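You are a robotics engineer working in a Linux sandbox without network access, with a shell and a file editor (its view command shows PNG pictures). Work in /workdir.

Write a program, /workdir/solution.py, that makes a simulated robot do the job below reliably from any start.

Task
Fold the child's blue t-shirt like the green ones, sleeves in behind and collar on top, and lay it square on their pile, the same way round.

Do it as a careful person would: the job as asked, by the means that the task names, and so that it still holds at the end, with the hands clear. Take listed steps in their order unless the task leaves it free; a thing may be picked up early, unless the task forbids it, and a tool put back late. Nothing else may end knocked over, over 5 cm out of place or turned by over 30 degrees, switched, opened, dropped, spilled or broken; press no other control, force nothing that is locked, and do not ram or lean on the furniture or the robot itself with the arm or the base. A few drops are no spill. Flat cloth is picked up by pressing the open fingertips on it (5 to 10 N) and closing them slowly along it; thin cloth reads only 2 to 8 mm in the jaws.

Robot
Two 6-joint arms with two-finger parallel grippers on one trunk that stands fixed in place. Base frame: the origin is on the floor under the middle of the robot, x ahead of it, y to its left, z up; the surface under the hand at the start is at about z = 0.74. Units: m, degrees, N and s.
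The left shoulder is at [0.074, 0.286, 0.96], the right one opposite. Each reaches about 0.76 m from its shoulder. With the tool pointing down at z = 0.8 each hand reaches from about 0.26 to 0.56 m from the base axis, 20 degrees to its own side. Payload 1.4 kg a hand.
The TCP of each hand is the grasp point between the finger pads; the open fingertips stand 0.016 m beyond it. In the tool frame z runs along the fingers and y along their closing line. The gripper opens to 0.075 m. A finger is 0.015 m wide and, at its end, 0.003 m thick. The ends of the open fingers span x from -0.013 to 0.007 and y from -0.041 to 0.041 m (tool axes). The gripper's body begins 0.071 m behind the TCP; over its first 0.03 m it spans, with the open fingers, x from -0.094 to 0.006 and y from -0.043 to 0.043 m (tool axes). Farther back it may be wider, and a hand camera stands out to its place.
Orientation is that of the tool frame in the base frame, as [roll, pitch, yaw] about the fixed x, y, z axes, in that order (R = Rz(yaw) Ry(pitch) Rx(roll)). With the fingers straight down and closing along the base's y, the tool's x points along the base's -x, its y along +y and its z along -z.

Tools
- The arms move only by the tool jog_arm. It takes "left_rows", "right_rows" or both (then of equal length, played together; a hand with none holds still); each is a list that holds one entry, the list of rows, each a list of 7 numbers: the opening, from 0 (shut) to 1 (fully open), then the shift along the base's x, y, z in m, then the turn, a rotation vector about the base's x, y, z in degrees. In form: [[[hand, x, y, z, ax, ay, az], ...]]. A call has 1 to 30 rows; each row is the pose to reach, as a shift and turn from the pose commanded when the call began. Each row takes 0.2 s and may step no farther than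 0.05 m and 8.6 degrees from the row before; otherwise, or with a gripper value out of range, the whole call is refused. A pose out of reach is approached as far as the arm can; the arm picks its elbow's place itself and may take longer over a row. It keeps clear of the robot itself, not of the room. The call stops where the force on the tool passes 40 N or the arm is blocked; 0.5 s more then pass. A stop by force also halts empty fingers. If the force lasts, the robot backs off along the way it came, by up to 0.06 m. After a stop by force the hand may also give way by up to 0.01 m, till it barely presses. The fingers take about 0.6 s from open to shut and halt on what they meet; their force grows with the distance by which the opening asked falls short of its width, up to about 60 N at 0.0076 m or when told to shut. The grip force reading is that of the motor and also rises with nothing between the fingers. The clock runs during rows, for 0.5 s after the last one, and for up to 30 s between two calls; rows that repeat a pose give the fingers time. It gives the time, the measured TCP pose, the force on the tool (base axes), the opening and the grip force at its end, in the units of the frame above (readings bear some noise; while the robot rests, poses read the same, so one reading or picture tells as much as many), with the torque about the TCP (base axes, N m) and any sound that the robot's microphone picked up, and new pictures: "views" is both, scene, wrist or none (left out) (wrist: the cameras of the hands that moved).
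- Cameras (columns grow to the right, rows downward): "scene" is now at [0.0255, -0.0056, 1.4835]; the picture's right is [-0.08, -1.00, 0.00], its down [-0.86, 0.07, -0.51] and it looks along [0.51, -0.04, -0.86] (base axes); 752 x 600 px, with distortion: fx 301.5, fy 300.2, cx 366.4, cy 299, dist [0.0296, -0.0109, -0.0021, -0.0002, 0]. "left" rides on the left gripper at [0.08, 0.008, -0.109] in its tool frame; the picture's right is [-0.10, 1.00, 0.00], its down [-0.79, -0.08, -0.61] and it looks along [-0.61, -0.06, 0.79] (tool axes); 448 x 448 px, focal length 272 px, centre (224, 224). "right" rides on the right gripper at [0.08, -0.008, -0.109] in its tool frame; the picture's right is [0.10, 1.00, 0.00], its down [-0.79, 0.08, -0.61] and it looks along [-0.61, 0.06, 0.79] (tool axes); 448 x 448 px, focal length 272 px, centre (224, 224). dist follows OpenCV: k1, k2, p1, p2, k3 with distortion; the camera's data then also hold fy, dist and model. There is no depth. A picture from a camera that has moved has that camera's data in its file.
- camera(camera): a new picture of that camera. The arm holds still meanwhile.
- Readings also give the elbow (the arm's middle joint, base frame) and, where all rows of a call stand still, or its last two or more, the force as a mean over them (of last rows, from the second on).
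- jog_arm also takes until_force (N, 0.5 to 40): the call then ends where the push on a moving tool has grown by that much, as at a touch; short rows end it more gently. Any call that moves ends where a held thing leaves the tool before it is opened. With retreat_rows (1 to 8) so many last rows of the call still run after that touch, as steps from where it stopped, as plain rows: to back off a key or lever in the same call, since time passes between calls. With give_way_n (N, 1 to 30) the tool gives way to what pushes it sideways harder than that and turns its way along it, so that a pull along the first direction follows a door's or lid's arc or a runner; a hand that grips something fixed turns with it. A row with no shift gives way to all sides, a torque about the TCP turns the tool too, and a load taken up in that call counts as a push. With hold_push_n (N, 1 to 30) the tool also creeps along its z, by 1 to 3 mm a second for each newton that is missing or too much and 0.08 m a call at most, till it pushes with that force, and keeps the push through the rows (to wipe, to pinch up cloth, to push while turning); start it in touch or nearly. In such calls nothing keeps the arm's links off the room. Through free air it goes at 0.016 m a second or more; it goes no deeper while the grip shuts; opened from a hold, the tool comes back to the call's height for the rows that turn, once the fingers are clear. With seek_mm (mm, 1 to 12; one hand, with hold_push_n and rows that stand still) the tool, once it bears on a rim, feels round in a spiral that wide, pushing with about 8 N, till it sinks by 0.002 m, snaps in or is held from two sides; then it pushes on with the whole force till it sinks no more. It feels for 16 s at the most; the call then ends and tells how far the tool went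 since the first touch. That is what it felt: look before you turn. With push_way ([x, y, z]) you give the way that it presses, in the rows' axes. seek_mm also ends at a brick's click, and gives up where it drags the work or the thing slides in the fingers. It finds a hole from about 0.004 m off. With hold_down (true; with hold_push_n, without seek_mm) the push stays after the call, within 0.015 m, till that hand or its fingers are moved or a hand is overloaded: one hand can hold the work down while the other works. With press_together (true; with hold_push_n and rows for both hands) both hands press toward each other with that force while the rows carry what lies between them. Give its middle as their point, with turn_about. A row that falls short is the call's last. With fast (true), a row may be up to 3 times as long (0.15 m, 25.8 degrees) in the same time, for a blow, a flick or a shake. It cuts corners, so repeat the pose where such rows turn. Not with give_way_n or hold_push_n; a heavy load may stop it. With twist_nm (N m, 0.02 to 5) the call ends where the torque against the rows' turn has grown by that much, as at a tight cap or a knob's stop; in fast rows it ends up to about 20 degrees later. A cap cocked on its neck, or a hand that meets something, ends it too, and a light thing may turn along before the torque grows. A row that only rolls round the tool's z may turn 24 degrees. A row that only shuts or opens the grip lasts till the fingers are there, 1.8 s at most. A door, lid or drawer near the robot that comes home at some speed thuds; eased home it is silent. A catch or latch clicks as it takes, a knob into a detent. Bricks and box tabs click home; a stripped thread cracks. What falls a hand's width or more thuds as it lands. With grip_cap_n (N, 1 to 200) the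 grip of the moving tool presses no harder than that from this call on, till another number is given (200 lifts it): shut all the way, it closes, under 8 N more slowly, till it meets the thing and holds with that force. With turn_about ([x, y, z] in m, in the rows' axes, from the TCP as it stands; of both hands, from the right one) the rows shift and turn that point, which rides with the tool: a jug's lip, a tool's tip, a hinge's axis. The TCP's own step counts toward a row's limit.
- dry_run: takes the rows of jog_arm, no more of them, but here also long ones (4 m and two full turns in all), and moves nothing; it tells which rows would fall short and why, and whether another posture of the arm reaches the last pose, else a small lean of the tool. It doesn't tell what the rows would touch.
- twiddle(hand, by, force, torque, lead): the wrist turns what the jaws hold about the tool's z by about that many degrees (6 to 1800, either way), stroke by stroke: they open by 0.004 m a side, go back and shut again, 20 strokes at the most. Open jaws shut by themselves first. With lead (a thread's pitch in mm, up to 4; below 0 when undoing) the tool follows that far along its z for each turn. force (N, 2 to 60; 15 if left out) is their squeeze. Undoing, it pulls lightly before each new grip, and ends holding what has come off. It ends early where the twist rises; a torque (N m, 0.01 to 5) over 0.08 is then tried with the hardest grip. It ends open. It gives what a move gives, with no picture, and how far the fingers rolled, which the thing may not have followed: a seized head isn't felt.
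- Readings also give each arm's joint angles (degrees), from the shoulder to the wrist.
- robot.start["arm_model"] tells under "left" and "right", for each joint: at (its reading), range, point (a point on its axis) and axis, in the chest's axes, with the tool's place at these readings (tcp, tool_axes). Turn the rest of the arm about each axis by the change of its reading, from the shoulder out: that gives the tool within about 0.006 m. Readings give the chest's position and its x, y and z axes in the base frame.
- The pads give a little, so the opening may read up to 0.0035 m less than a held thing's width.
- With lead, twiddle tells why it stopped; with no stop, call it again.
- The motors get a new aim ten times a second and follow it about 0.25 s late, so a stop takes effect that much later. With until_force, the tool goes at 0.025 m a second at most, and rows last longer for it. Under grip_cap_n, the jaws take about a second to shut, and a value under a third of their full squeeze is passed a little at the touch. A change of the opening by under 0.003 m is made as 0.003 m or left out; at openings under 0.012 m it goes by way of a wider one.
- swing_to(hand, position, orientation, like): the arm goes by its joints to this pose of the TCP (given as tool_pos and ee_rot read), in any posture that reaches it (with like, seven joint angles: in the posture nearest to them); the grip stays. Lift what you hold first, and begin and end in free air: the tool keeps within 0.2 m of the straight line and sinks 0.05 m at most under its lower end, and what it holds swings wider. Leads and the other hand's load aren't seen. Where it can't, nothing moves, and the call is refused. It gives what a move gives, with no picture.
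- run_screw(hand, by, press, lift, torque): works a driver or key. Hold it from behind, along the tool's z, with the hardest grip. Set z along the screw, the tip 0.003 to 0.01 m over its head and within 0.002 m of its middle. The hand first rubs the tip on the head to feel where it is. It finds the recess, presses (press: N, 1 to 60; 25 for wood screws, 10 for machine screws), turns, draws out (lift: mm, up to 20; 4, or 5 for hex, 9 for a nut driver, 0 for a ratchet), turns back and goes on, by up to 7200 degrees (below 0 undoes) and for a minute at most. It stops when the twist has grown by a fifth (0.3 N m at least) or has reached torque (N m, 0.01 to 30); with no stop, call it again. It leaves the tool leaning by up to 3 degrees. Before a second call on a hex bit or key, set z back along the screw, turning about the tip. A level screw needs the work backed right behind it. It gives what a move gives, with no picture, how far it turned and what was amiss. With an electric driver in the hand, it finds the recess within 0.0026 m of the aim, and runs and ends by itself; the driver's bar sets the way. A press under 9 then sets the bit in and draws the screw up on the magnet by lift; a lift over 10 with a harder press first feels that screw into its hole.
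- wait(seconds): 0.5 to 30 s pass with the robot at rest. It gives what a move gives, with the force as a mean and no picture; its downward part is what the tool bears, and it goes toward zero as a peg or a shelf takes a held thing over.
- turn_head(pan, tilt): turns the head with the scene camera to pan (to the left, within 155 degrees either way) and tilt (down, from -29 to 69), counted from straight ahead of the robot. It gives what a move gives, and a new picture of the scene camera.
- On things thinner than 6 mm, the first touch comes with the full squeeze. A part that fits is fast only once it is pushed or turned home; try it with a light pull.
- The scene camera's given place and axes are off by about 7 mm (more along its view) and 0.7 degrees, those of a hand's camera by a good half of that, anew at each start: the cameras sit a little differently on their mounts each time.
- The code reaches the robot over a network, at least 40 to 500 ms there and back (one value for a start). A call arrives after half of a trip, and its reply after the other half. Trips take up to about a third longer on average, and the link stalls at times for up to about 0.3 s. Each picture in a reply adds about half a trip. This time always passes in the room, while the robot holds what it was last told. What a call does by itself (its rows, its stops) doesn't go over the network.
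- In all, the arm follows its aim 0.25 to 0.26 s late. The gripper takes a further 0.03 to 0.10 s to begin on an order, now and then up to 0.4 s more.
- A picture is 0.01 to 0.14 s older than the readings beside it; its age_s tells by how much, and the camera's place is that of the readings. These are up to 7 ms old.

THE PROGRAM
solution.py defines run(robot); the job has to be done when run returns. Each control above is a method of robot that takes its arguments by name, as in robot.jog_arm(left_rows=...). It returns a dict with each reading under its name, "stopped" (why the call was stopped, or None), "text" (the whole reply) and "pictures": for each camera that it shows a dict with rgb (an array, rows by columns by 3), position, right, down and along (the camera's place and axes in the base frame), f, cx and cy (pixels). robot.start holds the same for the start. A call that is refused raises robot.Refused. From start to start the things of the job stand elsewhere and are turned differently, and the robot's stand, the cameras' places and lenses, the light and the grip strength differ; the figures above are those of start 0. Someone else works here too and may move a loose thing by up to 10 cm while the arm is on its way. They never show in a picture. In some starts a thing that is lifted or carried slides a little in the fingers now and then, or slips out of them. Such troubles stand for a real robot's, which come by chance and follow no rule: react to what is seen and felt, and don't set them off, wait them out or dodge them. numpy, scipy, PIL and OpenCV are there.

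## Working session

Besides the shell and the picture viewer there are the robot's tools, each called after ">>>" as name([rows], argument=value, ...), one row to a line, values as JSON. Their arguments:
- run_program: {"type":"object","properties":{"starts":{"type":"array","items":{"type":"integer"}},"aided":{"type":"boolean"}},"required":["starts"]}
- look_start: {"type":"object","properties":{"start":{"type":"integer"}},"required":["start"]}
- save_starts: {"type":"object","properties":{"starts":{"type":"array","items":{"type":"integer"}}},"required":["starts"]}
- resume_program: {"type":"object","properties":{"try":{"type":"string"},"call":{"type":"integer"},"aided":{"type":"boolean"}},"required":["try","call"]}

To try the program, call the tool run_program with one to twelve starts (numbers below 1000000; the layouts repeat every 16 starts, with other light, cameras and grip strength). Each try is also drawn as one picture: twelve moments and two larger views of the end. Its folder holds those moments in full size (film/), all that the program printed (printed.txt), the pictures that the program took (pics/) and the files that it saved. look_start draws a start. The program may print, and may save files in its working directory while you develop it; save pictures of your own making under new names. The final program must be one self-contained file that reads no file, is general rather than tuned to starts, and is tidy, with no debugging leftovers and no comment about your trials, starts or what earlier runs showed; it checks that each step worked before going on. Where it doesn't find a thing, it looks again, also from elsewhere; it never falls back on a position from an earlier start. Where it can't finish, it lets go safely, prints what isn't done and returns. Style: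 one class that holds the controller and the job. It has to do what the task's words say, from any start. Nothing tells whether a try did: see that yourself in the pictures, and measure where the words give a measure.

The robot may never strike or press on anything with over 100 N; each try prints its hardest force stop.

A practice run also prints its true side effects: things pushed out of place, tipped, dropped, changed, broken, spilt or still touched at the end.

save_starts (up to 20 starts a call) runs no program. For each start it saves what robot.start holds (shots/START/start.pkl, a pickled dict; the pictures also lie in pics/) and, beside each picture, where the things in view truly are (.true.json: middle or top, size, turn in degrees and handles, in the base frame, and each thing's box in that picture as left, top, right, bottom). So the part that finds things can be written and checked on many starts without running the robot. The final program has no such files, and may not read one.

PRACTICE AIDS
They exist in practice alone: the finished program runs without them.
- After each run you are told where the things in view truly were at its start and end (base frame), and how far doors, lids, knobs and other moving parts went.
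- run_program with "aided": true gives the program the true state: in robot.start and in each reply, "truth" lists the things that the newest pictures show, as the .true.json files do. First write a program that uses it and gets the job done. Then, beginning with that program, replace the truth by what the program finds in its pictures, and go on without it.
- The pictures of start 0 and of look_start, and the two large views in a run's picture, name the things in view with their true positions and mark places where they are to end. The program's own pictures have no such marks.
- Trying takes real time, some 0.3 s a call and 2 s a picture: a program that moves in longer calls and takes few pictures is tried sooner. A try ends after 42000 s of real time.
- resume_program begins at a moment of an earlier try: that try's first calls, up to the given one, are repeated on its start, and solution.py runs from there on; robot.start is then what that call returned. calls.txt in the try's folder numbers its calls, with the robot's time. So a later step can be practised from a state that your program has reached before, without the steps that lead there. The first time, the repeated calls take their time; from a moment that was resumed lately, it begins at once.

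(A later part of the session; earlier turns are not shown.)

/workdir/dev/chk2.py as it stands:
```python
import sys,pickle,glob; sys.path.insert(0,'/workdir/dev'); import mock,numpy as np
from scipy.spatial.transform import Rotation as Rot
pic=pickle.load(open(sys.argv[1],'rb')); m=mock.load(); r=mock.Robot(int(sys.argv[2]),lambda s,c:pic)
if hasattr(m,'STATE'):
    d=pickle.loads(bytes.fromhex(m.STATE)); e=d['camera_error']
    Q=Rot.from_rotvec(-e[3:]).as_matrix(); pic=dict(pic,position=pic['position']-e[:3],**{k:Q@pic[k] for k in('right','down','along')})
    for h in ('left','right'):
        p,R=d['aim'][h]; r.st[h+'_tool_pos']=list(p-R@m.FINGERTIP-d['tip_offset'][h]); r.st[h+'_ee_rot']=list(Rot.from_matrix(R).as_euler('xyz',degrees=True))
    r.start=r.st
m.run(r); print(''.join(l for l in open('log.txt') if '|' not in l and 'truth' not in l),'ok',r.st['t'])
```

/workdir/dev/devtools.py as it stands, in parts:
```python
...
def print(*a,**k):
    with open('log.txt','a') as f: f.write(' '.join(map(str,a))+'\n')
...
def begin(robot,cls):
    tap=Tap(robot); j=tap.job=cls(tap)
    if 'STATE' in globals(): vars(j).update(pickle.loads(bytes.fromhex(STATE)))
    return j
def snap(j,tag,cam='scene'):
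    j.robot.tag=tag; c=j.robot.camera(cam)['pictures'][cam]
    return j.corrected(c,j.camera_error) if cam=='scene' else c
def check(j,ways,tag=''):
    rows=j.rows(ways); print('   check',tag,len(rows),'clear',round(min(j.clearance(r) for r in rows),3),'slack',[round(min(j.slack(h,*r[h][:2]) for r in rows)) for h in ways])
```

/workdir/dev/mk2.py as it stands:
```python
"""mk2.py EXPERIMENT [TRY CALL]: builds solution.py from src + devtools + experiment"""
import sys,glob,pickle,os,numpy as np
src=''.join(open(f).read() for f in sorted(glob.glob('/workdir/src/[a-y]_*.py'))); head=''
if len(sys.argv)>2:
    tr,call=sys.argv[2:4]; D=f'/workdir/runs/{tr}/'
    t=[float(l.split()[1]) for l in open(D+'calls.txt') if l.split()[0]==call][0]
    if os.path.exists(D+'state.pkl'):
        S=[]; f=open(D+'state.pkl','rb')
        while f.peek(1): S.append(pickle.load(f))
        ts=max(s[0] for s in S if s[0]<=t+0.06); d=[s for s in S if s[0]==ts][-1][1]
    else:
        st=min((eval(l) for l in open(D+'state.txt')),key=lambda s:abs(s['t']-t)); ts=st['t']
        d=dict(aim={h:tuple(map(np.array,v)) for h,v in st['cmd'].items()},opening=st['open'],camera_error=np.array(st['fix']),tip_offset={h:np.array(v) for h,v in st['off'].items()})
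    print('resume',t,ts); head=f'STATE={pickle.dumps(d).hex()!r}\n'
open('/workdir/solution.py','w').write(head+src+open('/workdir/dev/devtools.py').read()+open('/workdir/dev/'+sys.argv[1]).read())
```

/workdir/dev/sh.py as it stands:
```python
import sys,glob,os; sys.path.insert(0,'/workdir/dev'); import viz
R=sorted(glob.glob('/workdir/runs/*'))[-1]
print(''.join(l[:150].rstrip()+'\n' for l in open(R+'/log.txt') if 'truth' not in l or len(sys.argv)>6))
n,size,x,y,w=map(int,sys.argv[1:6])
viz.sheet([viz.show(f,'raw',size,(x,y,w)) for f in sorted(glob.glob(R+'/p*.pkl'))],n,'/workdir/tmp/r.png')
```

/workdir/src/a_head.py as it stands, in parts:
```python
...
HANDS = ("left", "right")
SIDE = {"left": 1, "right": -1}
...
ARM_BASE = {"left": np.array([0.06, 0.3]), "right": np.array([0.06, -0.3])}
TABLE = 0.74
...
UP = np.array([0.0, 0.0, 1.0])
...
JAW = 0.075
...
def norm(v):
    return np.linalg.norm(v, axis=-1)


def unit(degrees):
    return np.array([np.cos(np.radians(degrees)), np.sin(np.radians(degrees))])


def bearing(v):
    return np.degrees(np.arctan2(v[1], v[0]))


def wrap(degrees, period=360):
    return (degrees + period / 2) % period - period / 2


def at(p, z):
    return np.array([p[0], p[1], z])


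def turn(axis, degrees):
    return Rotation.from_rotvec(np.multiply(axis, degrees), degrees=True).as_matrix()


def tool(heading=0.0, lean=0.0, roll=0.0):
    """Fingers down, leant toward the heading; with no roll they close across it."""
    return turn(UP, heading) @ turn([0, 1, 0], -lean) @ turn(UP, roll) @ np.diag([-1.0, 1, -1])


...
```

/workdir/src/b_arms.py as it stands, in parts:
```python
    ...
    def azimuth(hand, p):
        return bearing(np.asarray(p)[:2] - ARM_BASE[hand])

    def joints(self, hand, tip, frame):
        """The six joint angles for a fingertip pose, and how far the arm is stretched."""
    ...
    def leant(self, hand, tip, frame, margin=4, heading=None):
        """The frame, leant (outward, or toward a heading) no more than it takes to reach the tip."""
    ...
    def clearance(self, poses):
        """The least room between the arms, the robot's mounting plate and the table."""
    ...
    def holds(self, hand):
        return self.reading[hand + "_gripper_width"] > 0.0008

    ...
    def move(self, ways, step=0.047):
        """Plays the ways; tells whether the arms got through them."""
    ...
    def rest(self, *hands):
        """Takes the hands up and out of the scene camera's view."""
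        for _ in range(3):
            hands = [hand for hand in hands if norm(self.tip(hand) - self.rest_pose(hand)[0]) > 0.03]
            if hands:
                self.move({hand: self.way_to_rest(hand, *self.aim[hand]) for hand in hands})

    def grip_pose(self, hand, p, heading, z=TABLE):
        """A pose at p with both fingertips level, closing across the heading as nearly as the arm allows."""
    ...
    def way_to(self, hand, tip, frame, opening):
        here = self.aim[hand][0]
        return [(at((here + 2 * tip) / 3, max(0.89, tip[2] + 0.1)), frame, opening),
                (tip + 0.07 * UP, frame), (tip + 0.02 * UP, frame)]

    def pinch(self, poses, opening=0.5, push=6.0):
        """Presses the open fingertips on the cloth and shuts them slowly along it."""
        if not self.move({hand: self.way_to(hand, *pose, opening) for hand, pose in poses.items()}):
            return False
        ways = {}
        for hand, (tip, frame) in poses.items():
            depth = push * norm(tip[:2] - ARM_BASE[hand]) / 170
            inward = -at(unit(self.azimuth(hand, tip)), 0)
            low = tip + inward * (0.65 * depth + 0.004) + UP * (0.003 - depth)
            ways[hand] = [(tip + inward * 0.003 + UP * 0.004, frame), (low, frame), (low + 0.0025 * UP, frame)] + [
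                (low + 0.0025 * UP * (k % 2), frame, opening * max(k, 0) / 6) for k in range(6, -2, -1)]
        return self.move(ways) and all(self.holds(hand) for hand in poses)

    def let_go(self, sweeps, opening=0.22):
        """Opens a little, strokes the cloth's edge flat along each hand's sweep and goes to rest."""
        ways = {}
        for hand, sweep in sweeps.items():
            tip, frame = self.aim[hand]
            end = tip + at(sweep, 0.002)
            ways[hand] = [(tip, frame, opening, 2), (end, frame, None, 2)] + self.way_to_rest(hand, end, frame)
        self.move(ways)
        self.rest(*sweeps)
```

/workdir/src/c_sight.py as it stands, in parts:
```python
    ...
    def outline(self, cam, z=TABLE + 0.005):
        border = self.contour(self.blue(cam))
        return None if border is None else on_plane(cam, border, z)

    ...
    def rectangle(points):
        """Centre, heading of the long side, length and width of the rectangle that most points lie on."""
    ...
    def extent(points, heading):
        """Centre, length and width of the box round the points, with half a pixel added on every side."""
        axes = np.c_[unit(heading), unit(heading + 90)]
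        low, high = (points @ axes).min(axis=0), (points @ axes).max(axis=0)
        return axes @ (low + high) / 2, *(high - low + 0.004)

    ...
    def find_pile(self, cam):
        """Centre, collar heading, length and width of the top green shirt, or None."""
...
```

View /workdir/tmp/r.png

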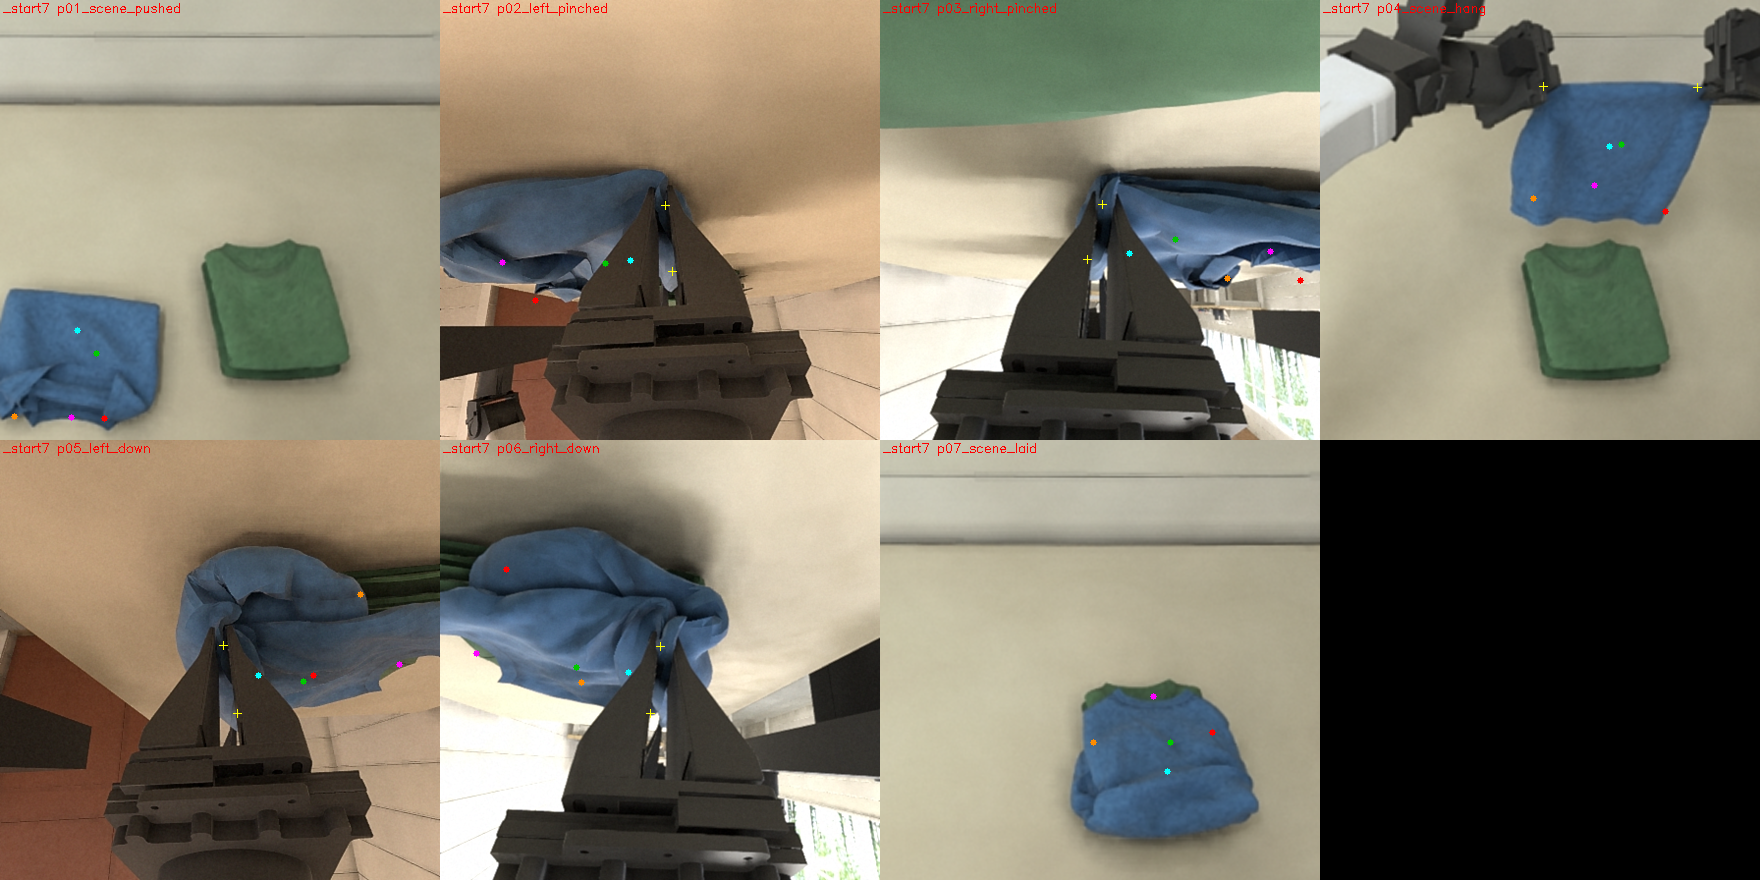

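```bash
cd /workdir; cat > dev/f5.py <<'E'
def run(robot):
    j=begin(robot,ShirtFolder)
    cam=snap(j,'pushed'); pl=j.find_pile(cam); a=pl.heading; A=unit(a); c=pl.centre+A*0.008
    O=j.outline(cam,0.755); m,hd,l,w=j.rectangle(O); hd=wrap(hd,90); V=unit(hd); U=unit(hd+90); m,l,w=j.extent(O,hd); print(m,hd,l,w)
    P={}
    for h in HANDS:
        sd=SIDE[h]; Q=np.c_[(O-m)@U*sd,(O-m)@V]; u=0.075; v=Q[abs(Q[:,0]-u)<0.004][:,1].min()
        t=at(m+U*sd*u+V*(v+0.010),TABLE); P[h]=(t,j.leant(h,t,tool(hd-90*sd,28),4,hd-90*sd)); print(h,t,j.joints(h,*P[h])[0])
    print('clear',j.clearance(P))
    if not j.pinch(P,0.7): print('NO GRIP')
    for h in HANDS: snap(j,'pinched',h)
    gap=abs((P['left'][0]-P['right'][0])[:2]@U)+0.004; m=(P['left'][0]+P['right'][0])[:2]/2
    def way(pts): return {h:[(t,j.leant(h,t,tool(b-90*SIDE[h],28))) for p,z,b in pts for t in [at(p+unit(b+90)*SIDE[h]*gap/2,z)]] for h in HANDS}
    near=c-A*0.1145; T=0.782
    w=way([(m+V*0.005,0.78,hd),(m+V*0.06,0.90,hd),(m+V*0.10,1.02,hd),(near-A*0.01,T+0.25,a)]); check(j,w); j.move(w,0.04); snap(j,'hang')
    w=way([(near-A*0.01,T+0.205,a),(near+A*0.02,T+0.165,a),(near+A*0.10,T+0.085,a),(near+A*0.16,T+0.04,a),(near+A*0.19,T+0.02,a)]); check(j,w); j.move(w,0.03)
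    for h in HANDS: snap(j,'down',h)
    j.let_go({h:A*0.03 for h in HANDS},0.4)
    snap(j,'laid'); print(j.robot.blue)
E
python3 dev/mk2.py f5.py 024_start7 93; python3 dev/chk2.py /workdir/runs/024_start7/p02_scene_pushed.pkl 7
```

```text
resume 208.0 207.8
[0.389 0.064] -6.2293118439774275 0.20752046153345233 0.2364493542197291
left [0.311 0.148 0.74 ] [-21.975  23.306 136.423  12.061 -26.863  72.291]
right [ 0.307 -0.003  0.74 ] [ 45.685  31.802 122.921   2.567  16.833 -34.682]
clear 0.032925718559587494
   check  15 clear 0.036 slack [5, 5]
   check  10 clear 0.043 slack [4, 5]
{'name': 'blue t-shirt', 'centre': [0.404, 0.055, 0.753], 'corners': [[0.467, -0.058, 0.765], [0.499, 0.16, 0.764], [0.298, 0.155, 0.752], [0.308, -0.036, 0.768]], 'top_z': 0.785, 'own_corners': [[0.29, 0.02, 0.775], [0.302, 0.139, 0.752], [0.396, 0.033, 0.747], [0.43, 0.06, 0.754]], 'lies_open': 0.3, 'neck': [0.304, 0.064, 0.742]}
 ok 22.1
```

>>> resume_program(try="024_start7", call=93, aided=true)

```text
start 7: the program ran to its end; ended at 237 s after 12 calls; force stops 0; side effects: guest pile was pushed out of place; picture: runs/026_start7/film.png
truly, at the start (base frame, m): blue t-shirt middle [0.445, -0.035, 0.766], its own corners (two of the hem, then the upper outer ends) [[0.462, -0.044, 0.741], [0.435, 0.018, 0.741], [0.417, 0.056, 0.745], [0.503, -0.116, 0.741]], the middle of its top edge [0.458, 0.079, 0.741], 24% lying open; folded green t-shirt middle [0.48, -0.357, 0.771], turned -86.0 degrees; folded green t-shirt middle [0.481, -0.352, 0.75], turned -89.0 degrees
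truly, at the end (base frame, m): blue t-shirt middle [0.406, -0.219, 0.776], its own corners (two of the hem, then the upper outer ends) [[0.586, -0.283, 0.804], [0.537, -0.16, 0.786], [0.346, -0.205, 0.752], [0.293, -0.262, 0.766]], the middle of its top edge [0.281, -0.152, 0.742], 50% lying open
```

```bash
cd /workdir; python3 dev/sh.py 4 440 290 110 280 1
```

```text
   pic1 truth [[0.29, 0.02, 0.775], [0.302, 0.139, 0.752], [0.396, 0.033, 0.747], [0.43, 0.06, 0.754], [0.304, 0.064, 0.742]] 0.3 0.785
[0.389 0.064] -6.204717165755312 0.20775896000116034 0.23644332308786398
left [0.311 0.148 0.74 ] [-21.984  23.301 136.434  12.038 -26.858  72.253]
right [ 0.307 -0.003  0.74 ] [ 45.678  31.801 122.921   2.577  16.845 -34.712]
clear 0.03292200431513191
pinch<run t=214.3 w=9 |l [0.314 0.147 0.763] e[3 0 3] F[1 0 3] w52.4 |r [ 0.306 -0.004  0.759] e[-1 -1 -1] F[-2 -3  3] w52.8
pinch<run t=217.2 w=39 |l [0.325 0.146 0.745] e[23 -7 10] F[ 1 -1  3] w3.0 |r [0.325 0.009 0.751] e[26 22 19] F[0 0 5] w6.5
   pic2 truth [[0.315, 0.025, 0.781], [0.304, 0.134, 0.76], [0.4, 0.04, 0.747], [0.431, 0.069, 0.753], [0.309, 0.072, 0.742]] 0.27 0.788
   pic3 truth [[0.315, 0.025, 0.781], [0.304, 0.134, 0.76], [0.4, 0.04, 0.747], [0.431, 0.069, 0.753], [0.309, 0.072, 0.742]] 0.27 0.788
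   check  15 clear 0.036 slack [5, 5]
run<<module> t=222.1 w=88 |l [ 0.349 -0.143  1.031] e[ 2  7 -1] F[ 6 -8  4] w3.0 |r [ 0.349 -0.308  1.026] e[-6 -5 -6] F[ 4 -1  2] w4.2
   pic4 truth [[0.331, -0.287, 1.05], [0.333, -0.167, 1.026], [0.342, -0.206, 0.762], [0.292, -0.221, 0.761], [0.283, -0.154, 0.742]] 0.2 1.064
   check  10 clear 0.043 slack [4, 5]
run<<module> t=225.8 w=128 |l [ 0.545 -0.14   0.805] e[-2  0  3] F[-12   8   1] w3.0 |r [ 0.552 -0.298  0.8  ] e[-2 -5 -2] F[-12   1   0] w4.6
   pic5 truth [[0.542, -0.281, 0.827], [0.53, -0.161, 0.802], [0.345, -0.205, 0.752], [0.293, -0.262, 0.766], [0.281, -0.152, 0.742]] 0.45 0.839
   pic6 truth [[0.542, -0.281, 0.827], [0.53, -0.161, 0.802], [0.345, -0.205, 0.752], [0.293, -0.262, 0.766], [0.281, -0.152, 0.742]] 0.45 0.839
let_go<run t=236.9 w=195 |l [0.202 0.55  0.981] e[2 0 1] F[-2 -4 -3] w30.0 |r [ 0.199 -0.552  0.974] e[-1 -2 -6] F[ 1 -1 -1] w30.4
   pic7 truth [[0.586, -0.283, 0.804], [0.537, -0.16, 0.786], [0.346, -0.205, 0.752], [0.293, -0.262, 0.766], [0.281, -0.152, 0.742]] 0.5 0.831
{'name': 'blue t-shirt', 'centre': [0.406, -0.219, 0.776], 'corners': [[0.576, -0.333, 0.792], [0.574, -0.129, 0.782], [0.288, -0.098, 0.742], [0.263,
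```

View /workdir/tmp/r.png

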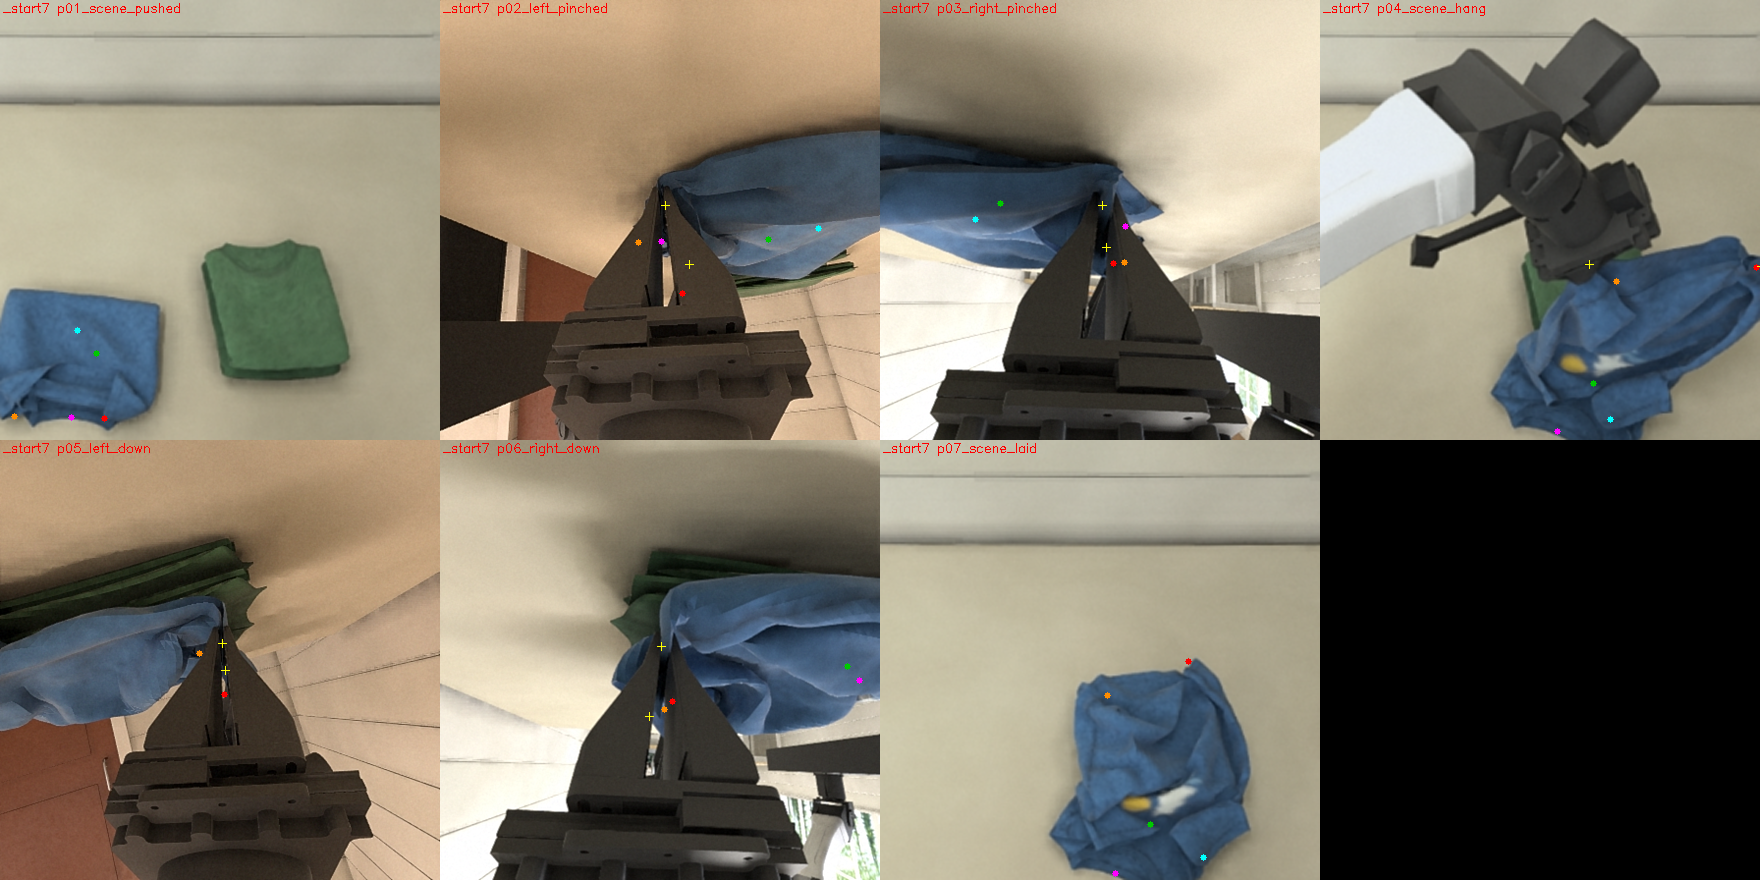

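```bash
cd /workdir; cat > dev/f6.py <<'E'
class J(ShirtFolder):
    @staticmethod
    def arc(p,q,top,z0,z1,n):
        for k in range(1,n+1):
            a=np.pi*k/n; f=(1-np.cos(a))/2; yield f,at(p+(q-p)*f,z0+(z1-z0)*f+top*np.sin(a))
    def edgefold(j,h,p,q,hd,top,end,sweep):
        V=unit(hd); pose=next(g for k in range(12) if (g:=j.grip_pose(h,p-V*0.004*k,hd)))
        q=q+pose[0][:2]-p
        if not j.pinch({h:pose}): print('NO GRIP')
        w={h:[(t,j.leant(h,t,tool(hd),4)) for f,t in j.arc(pose[0][:2],q,top,TABLE+0.01,end,6)]}
        j.move(w,0.035); j.let_go({h:(q-p)/norm(q-p)*sweep})
    def sides(j):
        cam=snap(j,'flat'); O=j.outline(cam); n,V,U,L=frame(O); hd=bearing(V); print(n,V,L)
        half=0.083
        for h in HANDS:
            sd=SIDE[h]; O=j.outline(cam); Q=np.c_[(O-n)@U*sd,(O-n)@V]; W=lambda u,v:n+U*sd*u+V*v
            F=Q[Q[:,1]<0.22]; S=F[np.argmax(F@[1,-0.35])]; print('sleeve',S)
            j.edgefold(h,W(S[0]-0.008,S[1]+0.005),W(2*half-(S[0]-0.02)+0.012,S[1]+0.005),hd,0.075,0.758,0.035)
            cam=snap(j,'sleeve'); O=j.outline(cam); Q=np.c_[(O-n)@U*sd,(O-n)@V]
            F=Q[Q[:,1]>L-0.08]; su,sv=F[np.argmax(F@[1,0.6])]; print('hem',su,sv)
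            j.edgefold(h,W(su-0.005,sv-0.012),W(2*half-(0.145-0.018)+0.012,L-0.015),hd,0.03,0.754,0.03)
            cam=snap(j,'side')
    def half(j):
        cam=snap(j,'strip'); O=j.outline(cam,0.748); m,hd,L,w=j.rectangle(O); V=unit(hd); U=unit(hd+90); n=m+V*((O-m)@V).min(); print(n,hd,L,w)
        P={}; ways={}
        for h in HANDS:
            sd=SIDE[h]; d=(V+U*sd)/2**.5; c=O[np.argmax(O@d)]; P[h]=next(g for k in range(12) if (g:=j.grip_pose(h,c-d*0.012-V*0.004*k,hd-45*sd))); print(h,c,P[h][0])
        if not j.pinch(P,0.5): print('NO GRIP')
        gap=abs((P['left'][0]-P['right'][0])[:2]@U)+0.004
        for h in HANDS:
            sd=SIDE[h]; p=P[h][0][:2]; q=n+V*0.065+U*sd*gap/2; h0=bearing(P[h][1][:2,2])
            ways[h]=[(t,j.leant(h,t,tool(h0+(hd-95*sd-h0)*min(1,f*1.3),28))) for f,t in j.arc(p,q,0.12,TABLE+0.012,0.765,8)]
        j.move(ways,0.04)
        for h in HANDS: snap(j,'down',h)
        j.let_go({h:-V*0.02 for h in HANDS},0.25)
        snap(j,'packet')
    def shove(j,h,c,a,d):
        U=unit(a+90); e=U*np.sign(U@d); p=c-e*0.0945
        R=lambda t:j.leant(h,t,tool(bearing(e)+180,-20))
        t0=at(p-e*0.035,0.75); t1=at(p,0.75); t2=at(p+d,0.75); t3=at(p+d-e*0.03,0.755)
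        j.move({h:j.way_to(h,t0,R(t0),1.0)+[(t0,R(t0))]})
        j.move({h:[(t1,R(t1)),(t2,R(t2)),(t2,R(t2)),(t3,R(t3))]},0.02); j.rest(h)
    def transfer(j,fast=False):
        cam=snap(j,'pushed'); pl=j.find_pile(cam); a=pl.heading; A=unit(a); c=pl.centre+A*0.008; print(pl)
        O=j.outline(cam,0.755); m,hd,l,w=j.rectangle(O); hd=wrap(hd,90); V=unit(hd); U=unit(hd+90); print(m,hd,j.extent(O,hd))
        P={}
        for h in HANDS:
            sd=SIDE[h]; k=O[np.argmax(O@(V+U*sd))]; t=at(k-U*sd*0.018-V*0.008,TABLE)
            P[h]=(t,j.leant(h,t,tool(hd-90*sd,28),4,hd-90*sd))
        if not j.pinch(P,0.7): print('NO GRIP')
        gap=norm(P['left'][0]-P['right'][0])+0.004; m=(P['left'][0]+P['right'][0])[:2]/2
        def way(pts): return {h:[(t,j.leant(h,t,tool(b-90*SIDE[h],28))) for p,z,b in pts for t in [at(p+unit(b+90)*SIDE[h]*gap/2,z)]] for h in HANDS}
        near=c-A*0.1145; T=0.782
        j.move(way([(m-V*0.01,0.78,hd),(m-V*0.07,0.90,hd),(m-V*0.10,1.02,hd),(near+A*0.25,T+0.24,a)]),0.04); snap(j,'hang')
        j.move(way([(near+A*0.25,T+0.20,a),(near+A*0.22,T+0.16,a),(near+A*0.14,T+0.09,a),(near+A*0.07,T+0.045,a),(near+A*0.025,T+0.02,a)]),0.03)
        for h in HANDS: snap(j,'down',h)
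        j.let_go({h:-A*0.02 for h in HANDS},0.45)
        snap(j,'laid'); print(j.robot.blue)
def frame(O):
    F=O[O[:,0]>O[:,0].max()-0.2]
    l=F[np.argmax(F@[1,1])]; r=F[np.argmax(F@[1,-1])]; N=O[O[:,0]<O[:,0].min()+0.012]; n=(N[np.argmax(N[:,1])]+N[np.argmin(N[:,1])])/2
    o=(l+r)/2; L=norm(o-n); V=(o-n)/L
    return n,V,np.array([-V[1],V[0]]),L
E
cat dev/f6.py > dev/f7.py; cat >> dev/f7.py <<'E'
def run(robot):
    j=begin(robot,J)
    j.move({h:[(j.aim[h][0]+[-0.04,-0.02,-0.004],j.aim[h][1]),(j.aim[h][0]+[-0.04,-0.02+0.005*SIDE[h],-0.01],j.aim[h][1])] for h in HANDS},0.02)
    j.let_go({h:np.array([0,SIDE[h]*0.035]) for h in HANDS})
    j.sides(); j.half()
    pl=j.find_pile(snap(j,'pile')); j.shove('right',pl.centre+unit(pl.heading)*0.008,pl.heading,np.array([0,0.135]))
    j.transfer()
E
python3 dev/mk2.py f7.py 020_start7 52; python3 dev/chk2.py /workdir/runs/021_start7/p01_scene_flat.pkl 7 | cut -c1-150
```

```text
resume 111.8 111.6
call 26 right OUT OF REACH (np.float64(-47.99331030127934), (0.52, -0.247, 0.89), (-13.0, 87.0, 14.0, 136.0, 71.0, -91.0))
call 27 right OUT OF REACH (np.float64(-29.601509053250112), (0.58, -0.19, 0.86), (-7.0, 89.0, 14.0, 118.0, 81.0, -98.0))
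call 28 right OUT OF REACH (np.float64(-11.099716375342405), (0.676, -0.095, 0.744), (2.0, 107.0, 14.0, -20.0, 84.0, -13.0))
call 29 right OUT OF REACH (np.float64(-3.1728238469352354), (0.662, -0.1, 0.727), (2.0, 106.0, 14.0, -1.0, 82.0, -34.0))
call 30 right OUT OF REACH (np.float64(-15.33932270423199), (0.412, -0.479, 0.811), (-36.0, 17.0, 134.0, 6.0, 30.0, -133.0))
call 31 right OUT OF REACH (np.float64(-12.042317386245088), (0.403, -0.48, 0.806), (-33.0, 64.0, 50.0, 100.0, 21.0, -130.0))
call 32 right OUT OF REACH (np.float64(-17.39990279151084), (0.376, -0.482, 0.849), (-39.0, 3.0, 141.0, 11.0, 27.0, -135.0))
call 33 right OUT OF REACH (np.float64(-5.071733365103697), (0.368, -0.485, 0.875), (-40.0, 27.0, 173.0, -89.0, 28.0, -123.0))
[0.304 0.066] [ 0.996 -0.087] 0.3990130376647156
sleeve [0.233 0.075]
hem 0.14178319036404013 0.3945156322640944
sleeve [0.226 0.102]
hem 0.14448957485223696 0.4002246150356816
[0.291 0.065] -3.789700512098932 0.39827574432854335 0.30260104546860217
left [0.707 0.173] [0.698 0.165 0.74 ]
right [ 0.691 -0.109] [ 0.683 -0.1    0.74 ]
Pile(centre=array([ 0.469, -0.348]), heading=np.float64(3.463280856508561), length=np.float64(0.2197344823254282), width=np.float64(0.1882554968036126
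[0.495 0.051] -3.793839436330188 (array([0.493, 0.055]), np.float64(0.41325125041729704), np.float64(0.45791174694972847))
{'name': 'blue t-shirt', 'centre': [0.489, 0.051, 0.745], 'corners': [[0.704, -0.118, 0.751], [0.705, 0.178, 0.757], [0.397, 0.297, 0.748], [0.386, -0
 ok 127.50000000000003
```

>>> resume_program(try="020_start7", call=52, aided=true)

```text
start 7: the program ran to its end; ended at 235 s after 45 calls; force stops 0; side effects: guest pile was pushed out of place; picture: runs/027_start7/film.png
truly, at the start (base frame, m): blue t-shirt middle [0.445, -0.035, 0.766], its own corners (two of the hem, then the upper outer ends) [[0.462, -0.044, 0.741], [0.435, 0.018, 0.741], [0.417, 0.056, 0.745], [0.503, -0.116, 0.741]], the middle of its top edge [0.458, 0.079, 0.741], 24% lying open; folded green t-shirt middle [0.48, -0.357, 0.771], turned -86.0 degrees; folded green t-shirt middle [0.481, -0.352, 0.75], turned -89.0 degrees
truly, at the end (base frame, m): blue t-shirt middle [0.461, -0.218, 0.792], its own corners (two of the hem, then the upper outer ends) [[0.557, -0.314, 0.798], [0.52, -0.11, 0.748], [0.492, -0.237, 0.808], [0.489, -0.198, 0.791]], the middle of its top edge [0.579, -0.209, 0.783], 32% lying open
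```

```bash
cd /workdir; python3 dev/sh.py 5 380 270 120 290 1 | grep -v "^pinch\|let_go"
```

```text
run<<module> t=113.4 w=9 |l [0.363 0.262 0.749] e[ 3 -1  1] F[ 1 -1  4] w3.8 |r [ 0.361 -0.167  0.744] e[ 1  0 -4] F[0 0 1] w1.9
   pic1 truth [[0.666, -0.131, 0.752], [0.649, 0.16, 0.749], [0.355, 0.272, 0.743], [0.357, -0.167, 0.741], [0.267, 0.059, 0.742]] 0.92 0.766
[0.268 0.054] [ 0.996 -0.086] 0.39565540856666404
sleeve [0.234 0.07 ]
edgefold<sides t=127.2 w=62 |l [0.344 0.016 0.759] e[4 4 1] F[-3  4  1] w2.3
   pic2 truth [[0.665, -0.125, 0.752], [0.616, 0.16, 0.746], [0.341, 0.014, 0.749], [0.356, -0.164, 0.741], [0.262, 0.058, 0.742]] 0.74 0.774
hem 0.1473376330195515 0.34229866925994434
edgefold<sides t=141.3 w=109 |l [0.656 0.077 0.759] e[4 5 5] F[-13   4   2] w2.7
   pic3 truth [[0.664, -0.138, 0.751], [0.67, 0.068, 0.753], [0.357, 0.019, 0.748], [0.356, -0.164, 0.741], [0.264, 0.059, 0.742]] 0.73 0.769
sleeve [0.222 0.097]
edgefold<sides t=160.9 w=196 |r [0.372 0.064 0.756] e[ 0 -4 -2] F[-5 -6  0] w2.3
   pic4 truth [[0.673, -0.088, 0.745], [0.669, 0.068, 0.753], [0.358, 0.017, 0.747], [0.384, 0.064, 0.754], [0.265, 0.056, 0.742]] 0.57 0.779
hem 0.12156763887178049 0.41402718654845255
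edgefold<sides t=175.7 w=258 |r [ 0.645 -0.035  0.755] e[ 2 -5  1] F[-12  -6   3] w4.2
   pic5 truth [[0.649, -0.003, 0.748], [0.673, 0.06, 0.753], [0.363, 0.014, 0.747], [0.393, 0.06, 0.755], [0.27, 0.056, 0.742]] 0.54 0.779
   pic6 truth [[0.649, -0.003, 0.748], [0.673, 0.06, 0.753], [0.363, 0.014, 0.747], [0.393, 0.06, 0.755], [0.27, 0.056, 0.742]] 0.54 0.779
[0.257 0.063] -7.5515442831596715 0.40343898287484736 0.18637668273453326
left [0.682 0.09 ] [0.672 0.083 0.74 ]
right [ 0.668 -0.053] [ 0.66  -0.044  0.74 ]
half<run t=193.7 w=351 |l [0.336 0.119 0.77 ] e[6 0 5] F[-4  1  3] w1.9 |r [ 0.316 -0.01   0.765] e[4 1 0] F[ 1 -1  2] w2.3
   pic7 truth [[0.291, 0.014, 0.752], [0.327, 0.107, 0.784], [0.368, 0.016, 0.746], [0.387, 0.067, 0.756], [0.273, 0.051, 0.742]] 0.27 0.791
   pic8 truth [[0.291, 0.014, 0.752], [0.327, 0.107, 0.784], [0.368, 0.016, 0.746], [0.387, 0.067, 0.756], [0.273, 0.051, 0.742]] 0.27 0.791
   pic9 truth [[0.285, 0.013, 0.748], [0.298, 0.103, 0.787], [0.365, 0.016, 0.747], [0.383, 0.068, 0.756], [0.268, 0.051, 0.742]] 0.28 0.793
   pic10 truth [[0.285, 0.013, 0.748], [0.298, 0.103, 0.787], [0.365, 0.016, 0.747], [0.383, 0.068, 0.756], [0.268, 0.051, 0.742]] 0.28 0.793
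shove<run t=204.3 w=402 |r [ 0.486 -0.479  0.749] e[ 1 -3 -1] F[10 -6 -2] w74.9
shove<run t=207.5 w=407 |r [ 0.485 -0.34   0.754] e[ 0 -3 -1] F[-4  2  2] w74.9
rest<shove t=210.4 w=410 |r [ 0.198 -0.553  0.976] e[-2 -3 -4] F[ 4 -5  2] w74.9
   pic11 truth [[0.285, 0.013, 0.748], [0.298, 0.103, 0.787], [0.365, 0.016, 0.747], [0.383, 0.068, 0.756], [0.268, 0.051, 0.742]] 0.28 0.793
Pile(centre=array([ 0.467, -0.219]), heading=np.float64(3.0483065925068473), length=np.float64(0.22076934019325822), width=np.float64(0.18621067047154
[0.364 0.05 ] 0.6630391043418626 (array([0.36 , 0.051]), np.float64(0.21668240565614094), np.float64(0.21662598842852368))
transfer<run t=224.3 w=511 |l [ 0.603 -0.131  1.019] e[-3  1 -3] F[ 5 -2  0] w7.6 |r [ 0.612 -0.29   1.016] e[-3  2 -6] F[-10   2  -4] w7.2
   pic12 truth [[0.588, -0.29, 0.84], [0.571, -0.116, 0.862], [0.595, -0.232, 0.922], [0.58, -0.184, 0.922], [0.621, -0.199, 0.829]] 0.11 1.045
transfer<run t=227.9 w=552 |l [ 0.389 -0.143  0.803] e[7 1 1] F[ 6 -8 -1] w7.6 |r [ 0.397 -0.307  0.8  ] e[ 7 -4 -2] F[4 0 0] w6.8
   pic13 truth [[0.556, -0.314, 0.799], [0.52, -0.11, 0.749], [0.49, -0.237, 0.808], [0.489, -0.198, 0.791], [0.578, -0.21, 0.783]] 0.3 0.824
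   pic14 truth [[0.556, -0.314, 0.799], [0.52, -0.11, 0.749], [0.49, -0.237, 0.808], [0.489, -0.198, 0.791], [0.578, -0.21, 0.783]] 0.3 0.824
   pic15 truth [[0.557, -0.314, 0.798], [0.52, -0.11, 0.748], [0.492, -0.237, 0.808], [0.489, -0.198, 0.791], [0.579, -0.209, 0.783]] 0.32 0.815
{'name': 'blue t-shirt', 'centre': [0.461, -0.218, 0.792], 'corners': [[0.377, -0.321, 0.793], [0.557, -0.324, 0.792], [0.559, -0.117, 0.787], [0.363,
```

View /workdir/tmp/r.png

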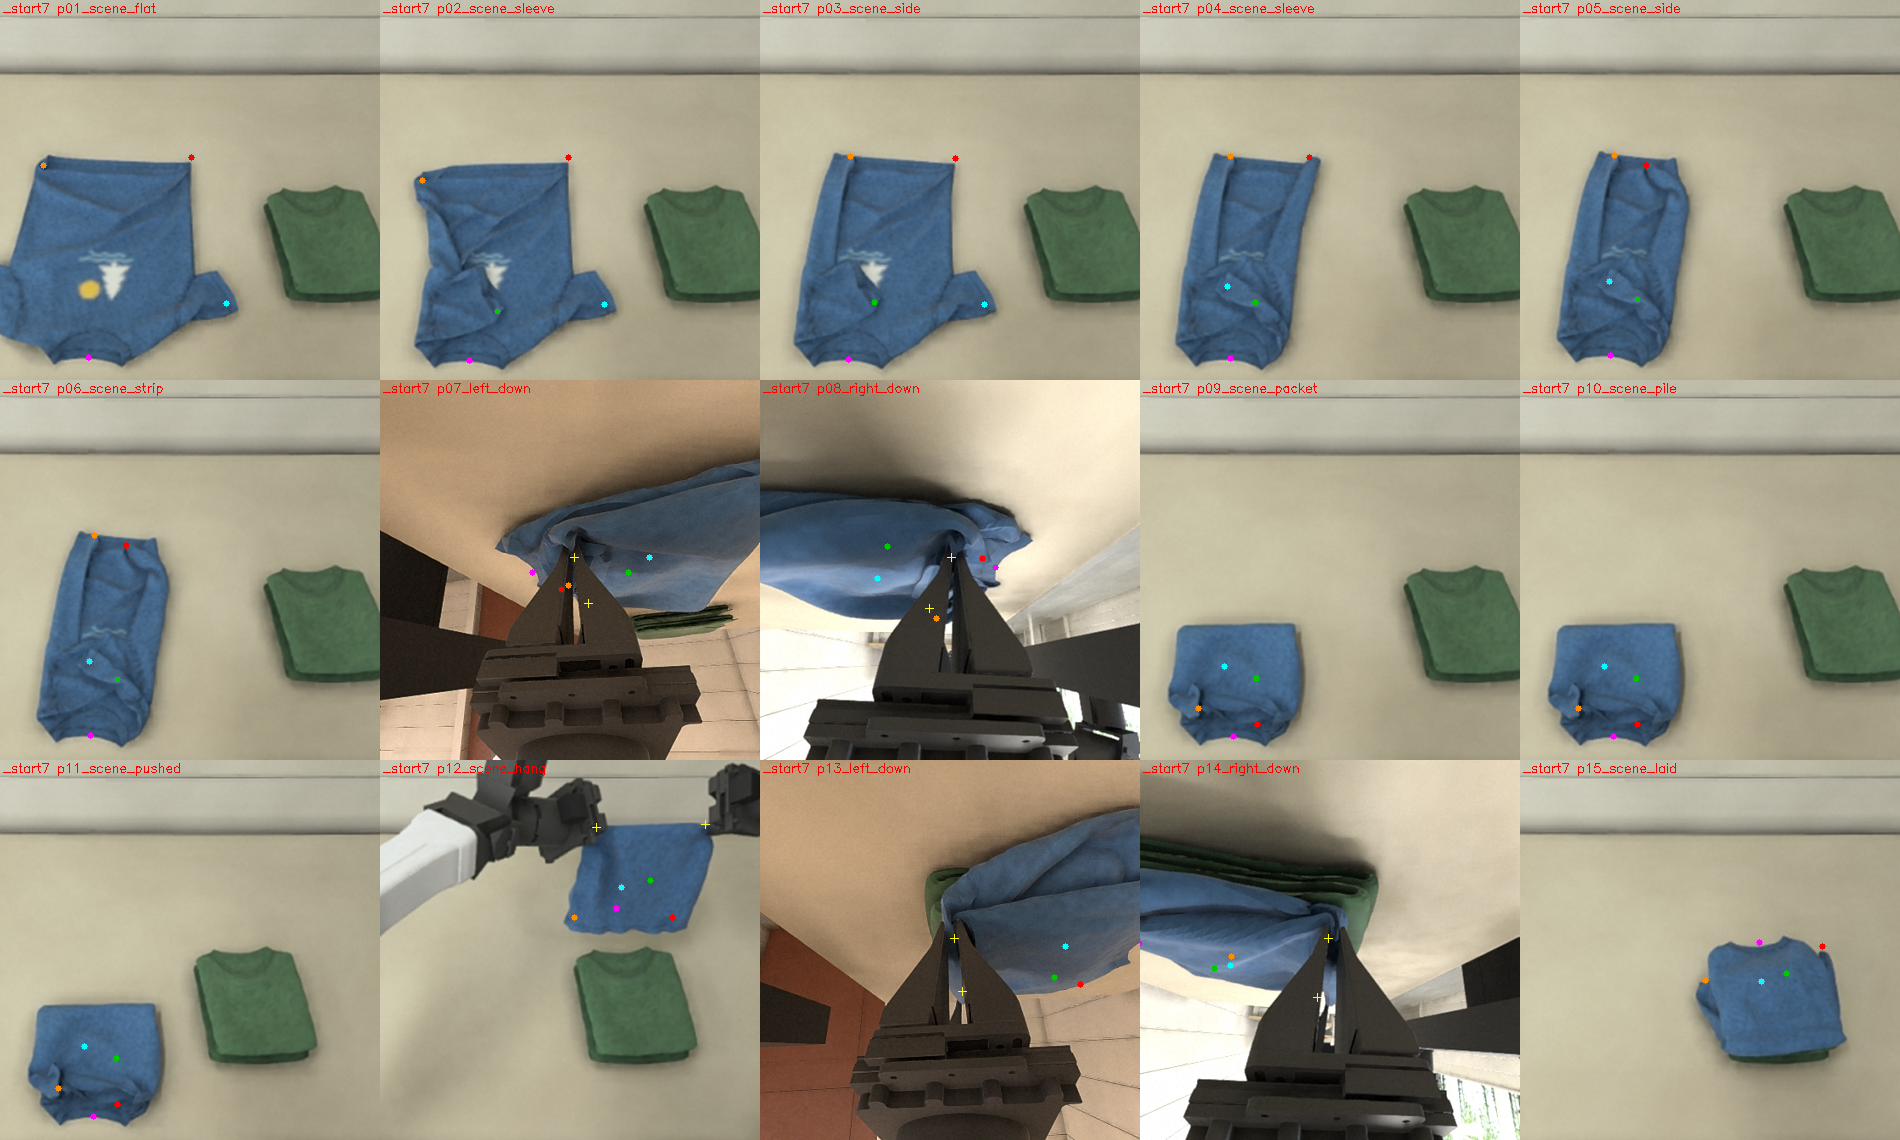

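```bash
cd /workdir; cat runs/027_start7/calls.txt | tail -13 | head -4; python3 - <<'E'
s=open('src/b_arms.py').read()
old=s[s.index('    def pinch(self'):s.index('    def let_go(')]
new='''    def pinch(self, poses, opening=0.5, push=6.0):
        """Presses the open fingertips on the cloth and shuts them slowly along it."""
        def rise(frame, width):
            """How far the middle of tilted jaws stands above their lower fingertip."""
            return UP * abs(frame[2, 1]) * JAW * width / 2

        if not self.move({hand: self.way_to(hand, tip + rise(frame, opening), frame, opening)
                          for hand, (tip, frame) in poses.items()}):
            return False
        ways, steps = {}, 6 if opening < 0.75 else 8
        for hand, (tip, frame) in poses.items():
            depth = push * norm(tip[:2] - ARM_BASE[hand]) / 170
            inward = -at(unit(self.azimuth(hand, tip)), 0)
            low = tip + inward * (0.65 * depth + 0.004) + UP * (0.003 - depth)
            widths = [opening] * 2 + [opening * max(k, 0) / steps for k in range(steps, -2, -1)]
            ways[hand] = [(tip + inward * 0.003 + UP * 0.004 + rise(frame, opening), frame)] + [
                (low + 0.0025 * UP * (k % 2) + rise(frame, width), frame, width) for k, width in enumerate(widths)]
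        return self.move(ways) and all(self.holds(hand) for hand in poses)

'''
open('src/b_arms.py','w').write(s.replace(old,new))
E
cat > dev/f8.py <<'E'
def run(robot):
    j=begin(robot,ShirtFolder)
    cam=snap(j,'pushed'); pl=j.find_pile(cam); a=pl.heading; A=unit(a); c=pl.centre+A*0.008
    O=j.outline(cam,0.748); m,hd,l,w=j.rectangle(O); hd=-4; V=unit(hd); U=unit(hd+90); m,l,w=j.extent(O,hd); print(m,hd,l,w)
    P={}; F=lambda h,b,tau:turn(at(unit(b-90),0),tau)@tool(b-90*SIDE[h],25)
    for h in HANDS:
        sd=SIDE[h]; Q=np.c_[(O-m)@U*sd,(O-m)@V]; u=0.072; v=Q[abs(Q[:,0]-u)<0.004][:,1].min()
        t=at(m+U*sd*u+V*(v+0.022),TABLE); P[h]=(t,j.leant(h,t,F(h,hd,18))); print(h,t,j.joints(h,*P[h])[0],P[h][1][:,1])
    print('clear',j.clearance(P))
    if not j.pinch(P,1.0): print('NO GRIP')
    for h in HANDS: snap(j,'pinched',h)
    gap=abs((P['left'][0]-P['right'][0])[:2]@U)+0.004; m=(P['left'][0]+P['right'][0])[:2]/2
    def way(pts): return {h:[(t,j.leant(h,t,F(h,b,0))) for p,z,b in pts for t in [at(p+unit(b+90)*SIDE[h]*gap/2,z)]] for h in HANDS}
    near=c-A*0.1145; T=0.782
    w=way([(m+V*0.005,0.78,hd),(m+V*0.06,0.90,hd),(m+V*0.10,1.0,hd)]); check(j,w); j.move(w,0.04); snap(j,'lift')
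    if j.robot.K[4,2]<0.9: return
    w=way([(near-A*0.005,T+0.23,a)]); j.move(w,0.04)
    for h in HANDS: snap(j,'hang',h)
    w=way([(near-A*0.005,T+0.185,a),(near+A*0.025,T+0.145,a),(near+A*0.10,T+0.075,a),(near+A*0.15,T+0.04,a),(near+A*0.18,T+0.02,a)]); check(j,w); j.move(w,0.03)
    for h in HANDS: snap(j,'down',h)
    j.let_go({h:A*0.04 for h in HANDS},0.4)
    snap(j,'laid'); print(j.robot.blue)
E
python3 dev/mk2.py f8.py 027_start7 88; python3 dev/chk2.py /workdir/runs/027_start7/p11_scene_pushed.pkl 7
```

```text
85 204.3 s jog_arm
86 207.5 s jog_arm
87 210.4 s jog_arm
88 210.6 s camera
resume 210.6 210.4
[0.366 0.052] -4 0.22470119677076017 0.21769913943202557
left [0.306 0.128 0.74 ] [-33.562  17.514 153.518 -18.71  -13.263  61.179] [ 0.949 -0.066  0.309]
right [ 0.288 -0.015  0.74 ] [ 55.895  26.59  137.28  -14.288  -1.737 -34.599] [-0.949  0.066 -0.309]
clear 0.015266524492346379
   check  9 clear 0.019 slack [9, 15]
 ok 11.899999999999999
```

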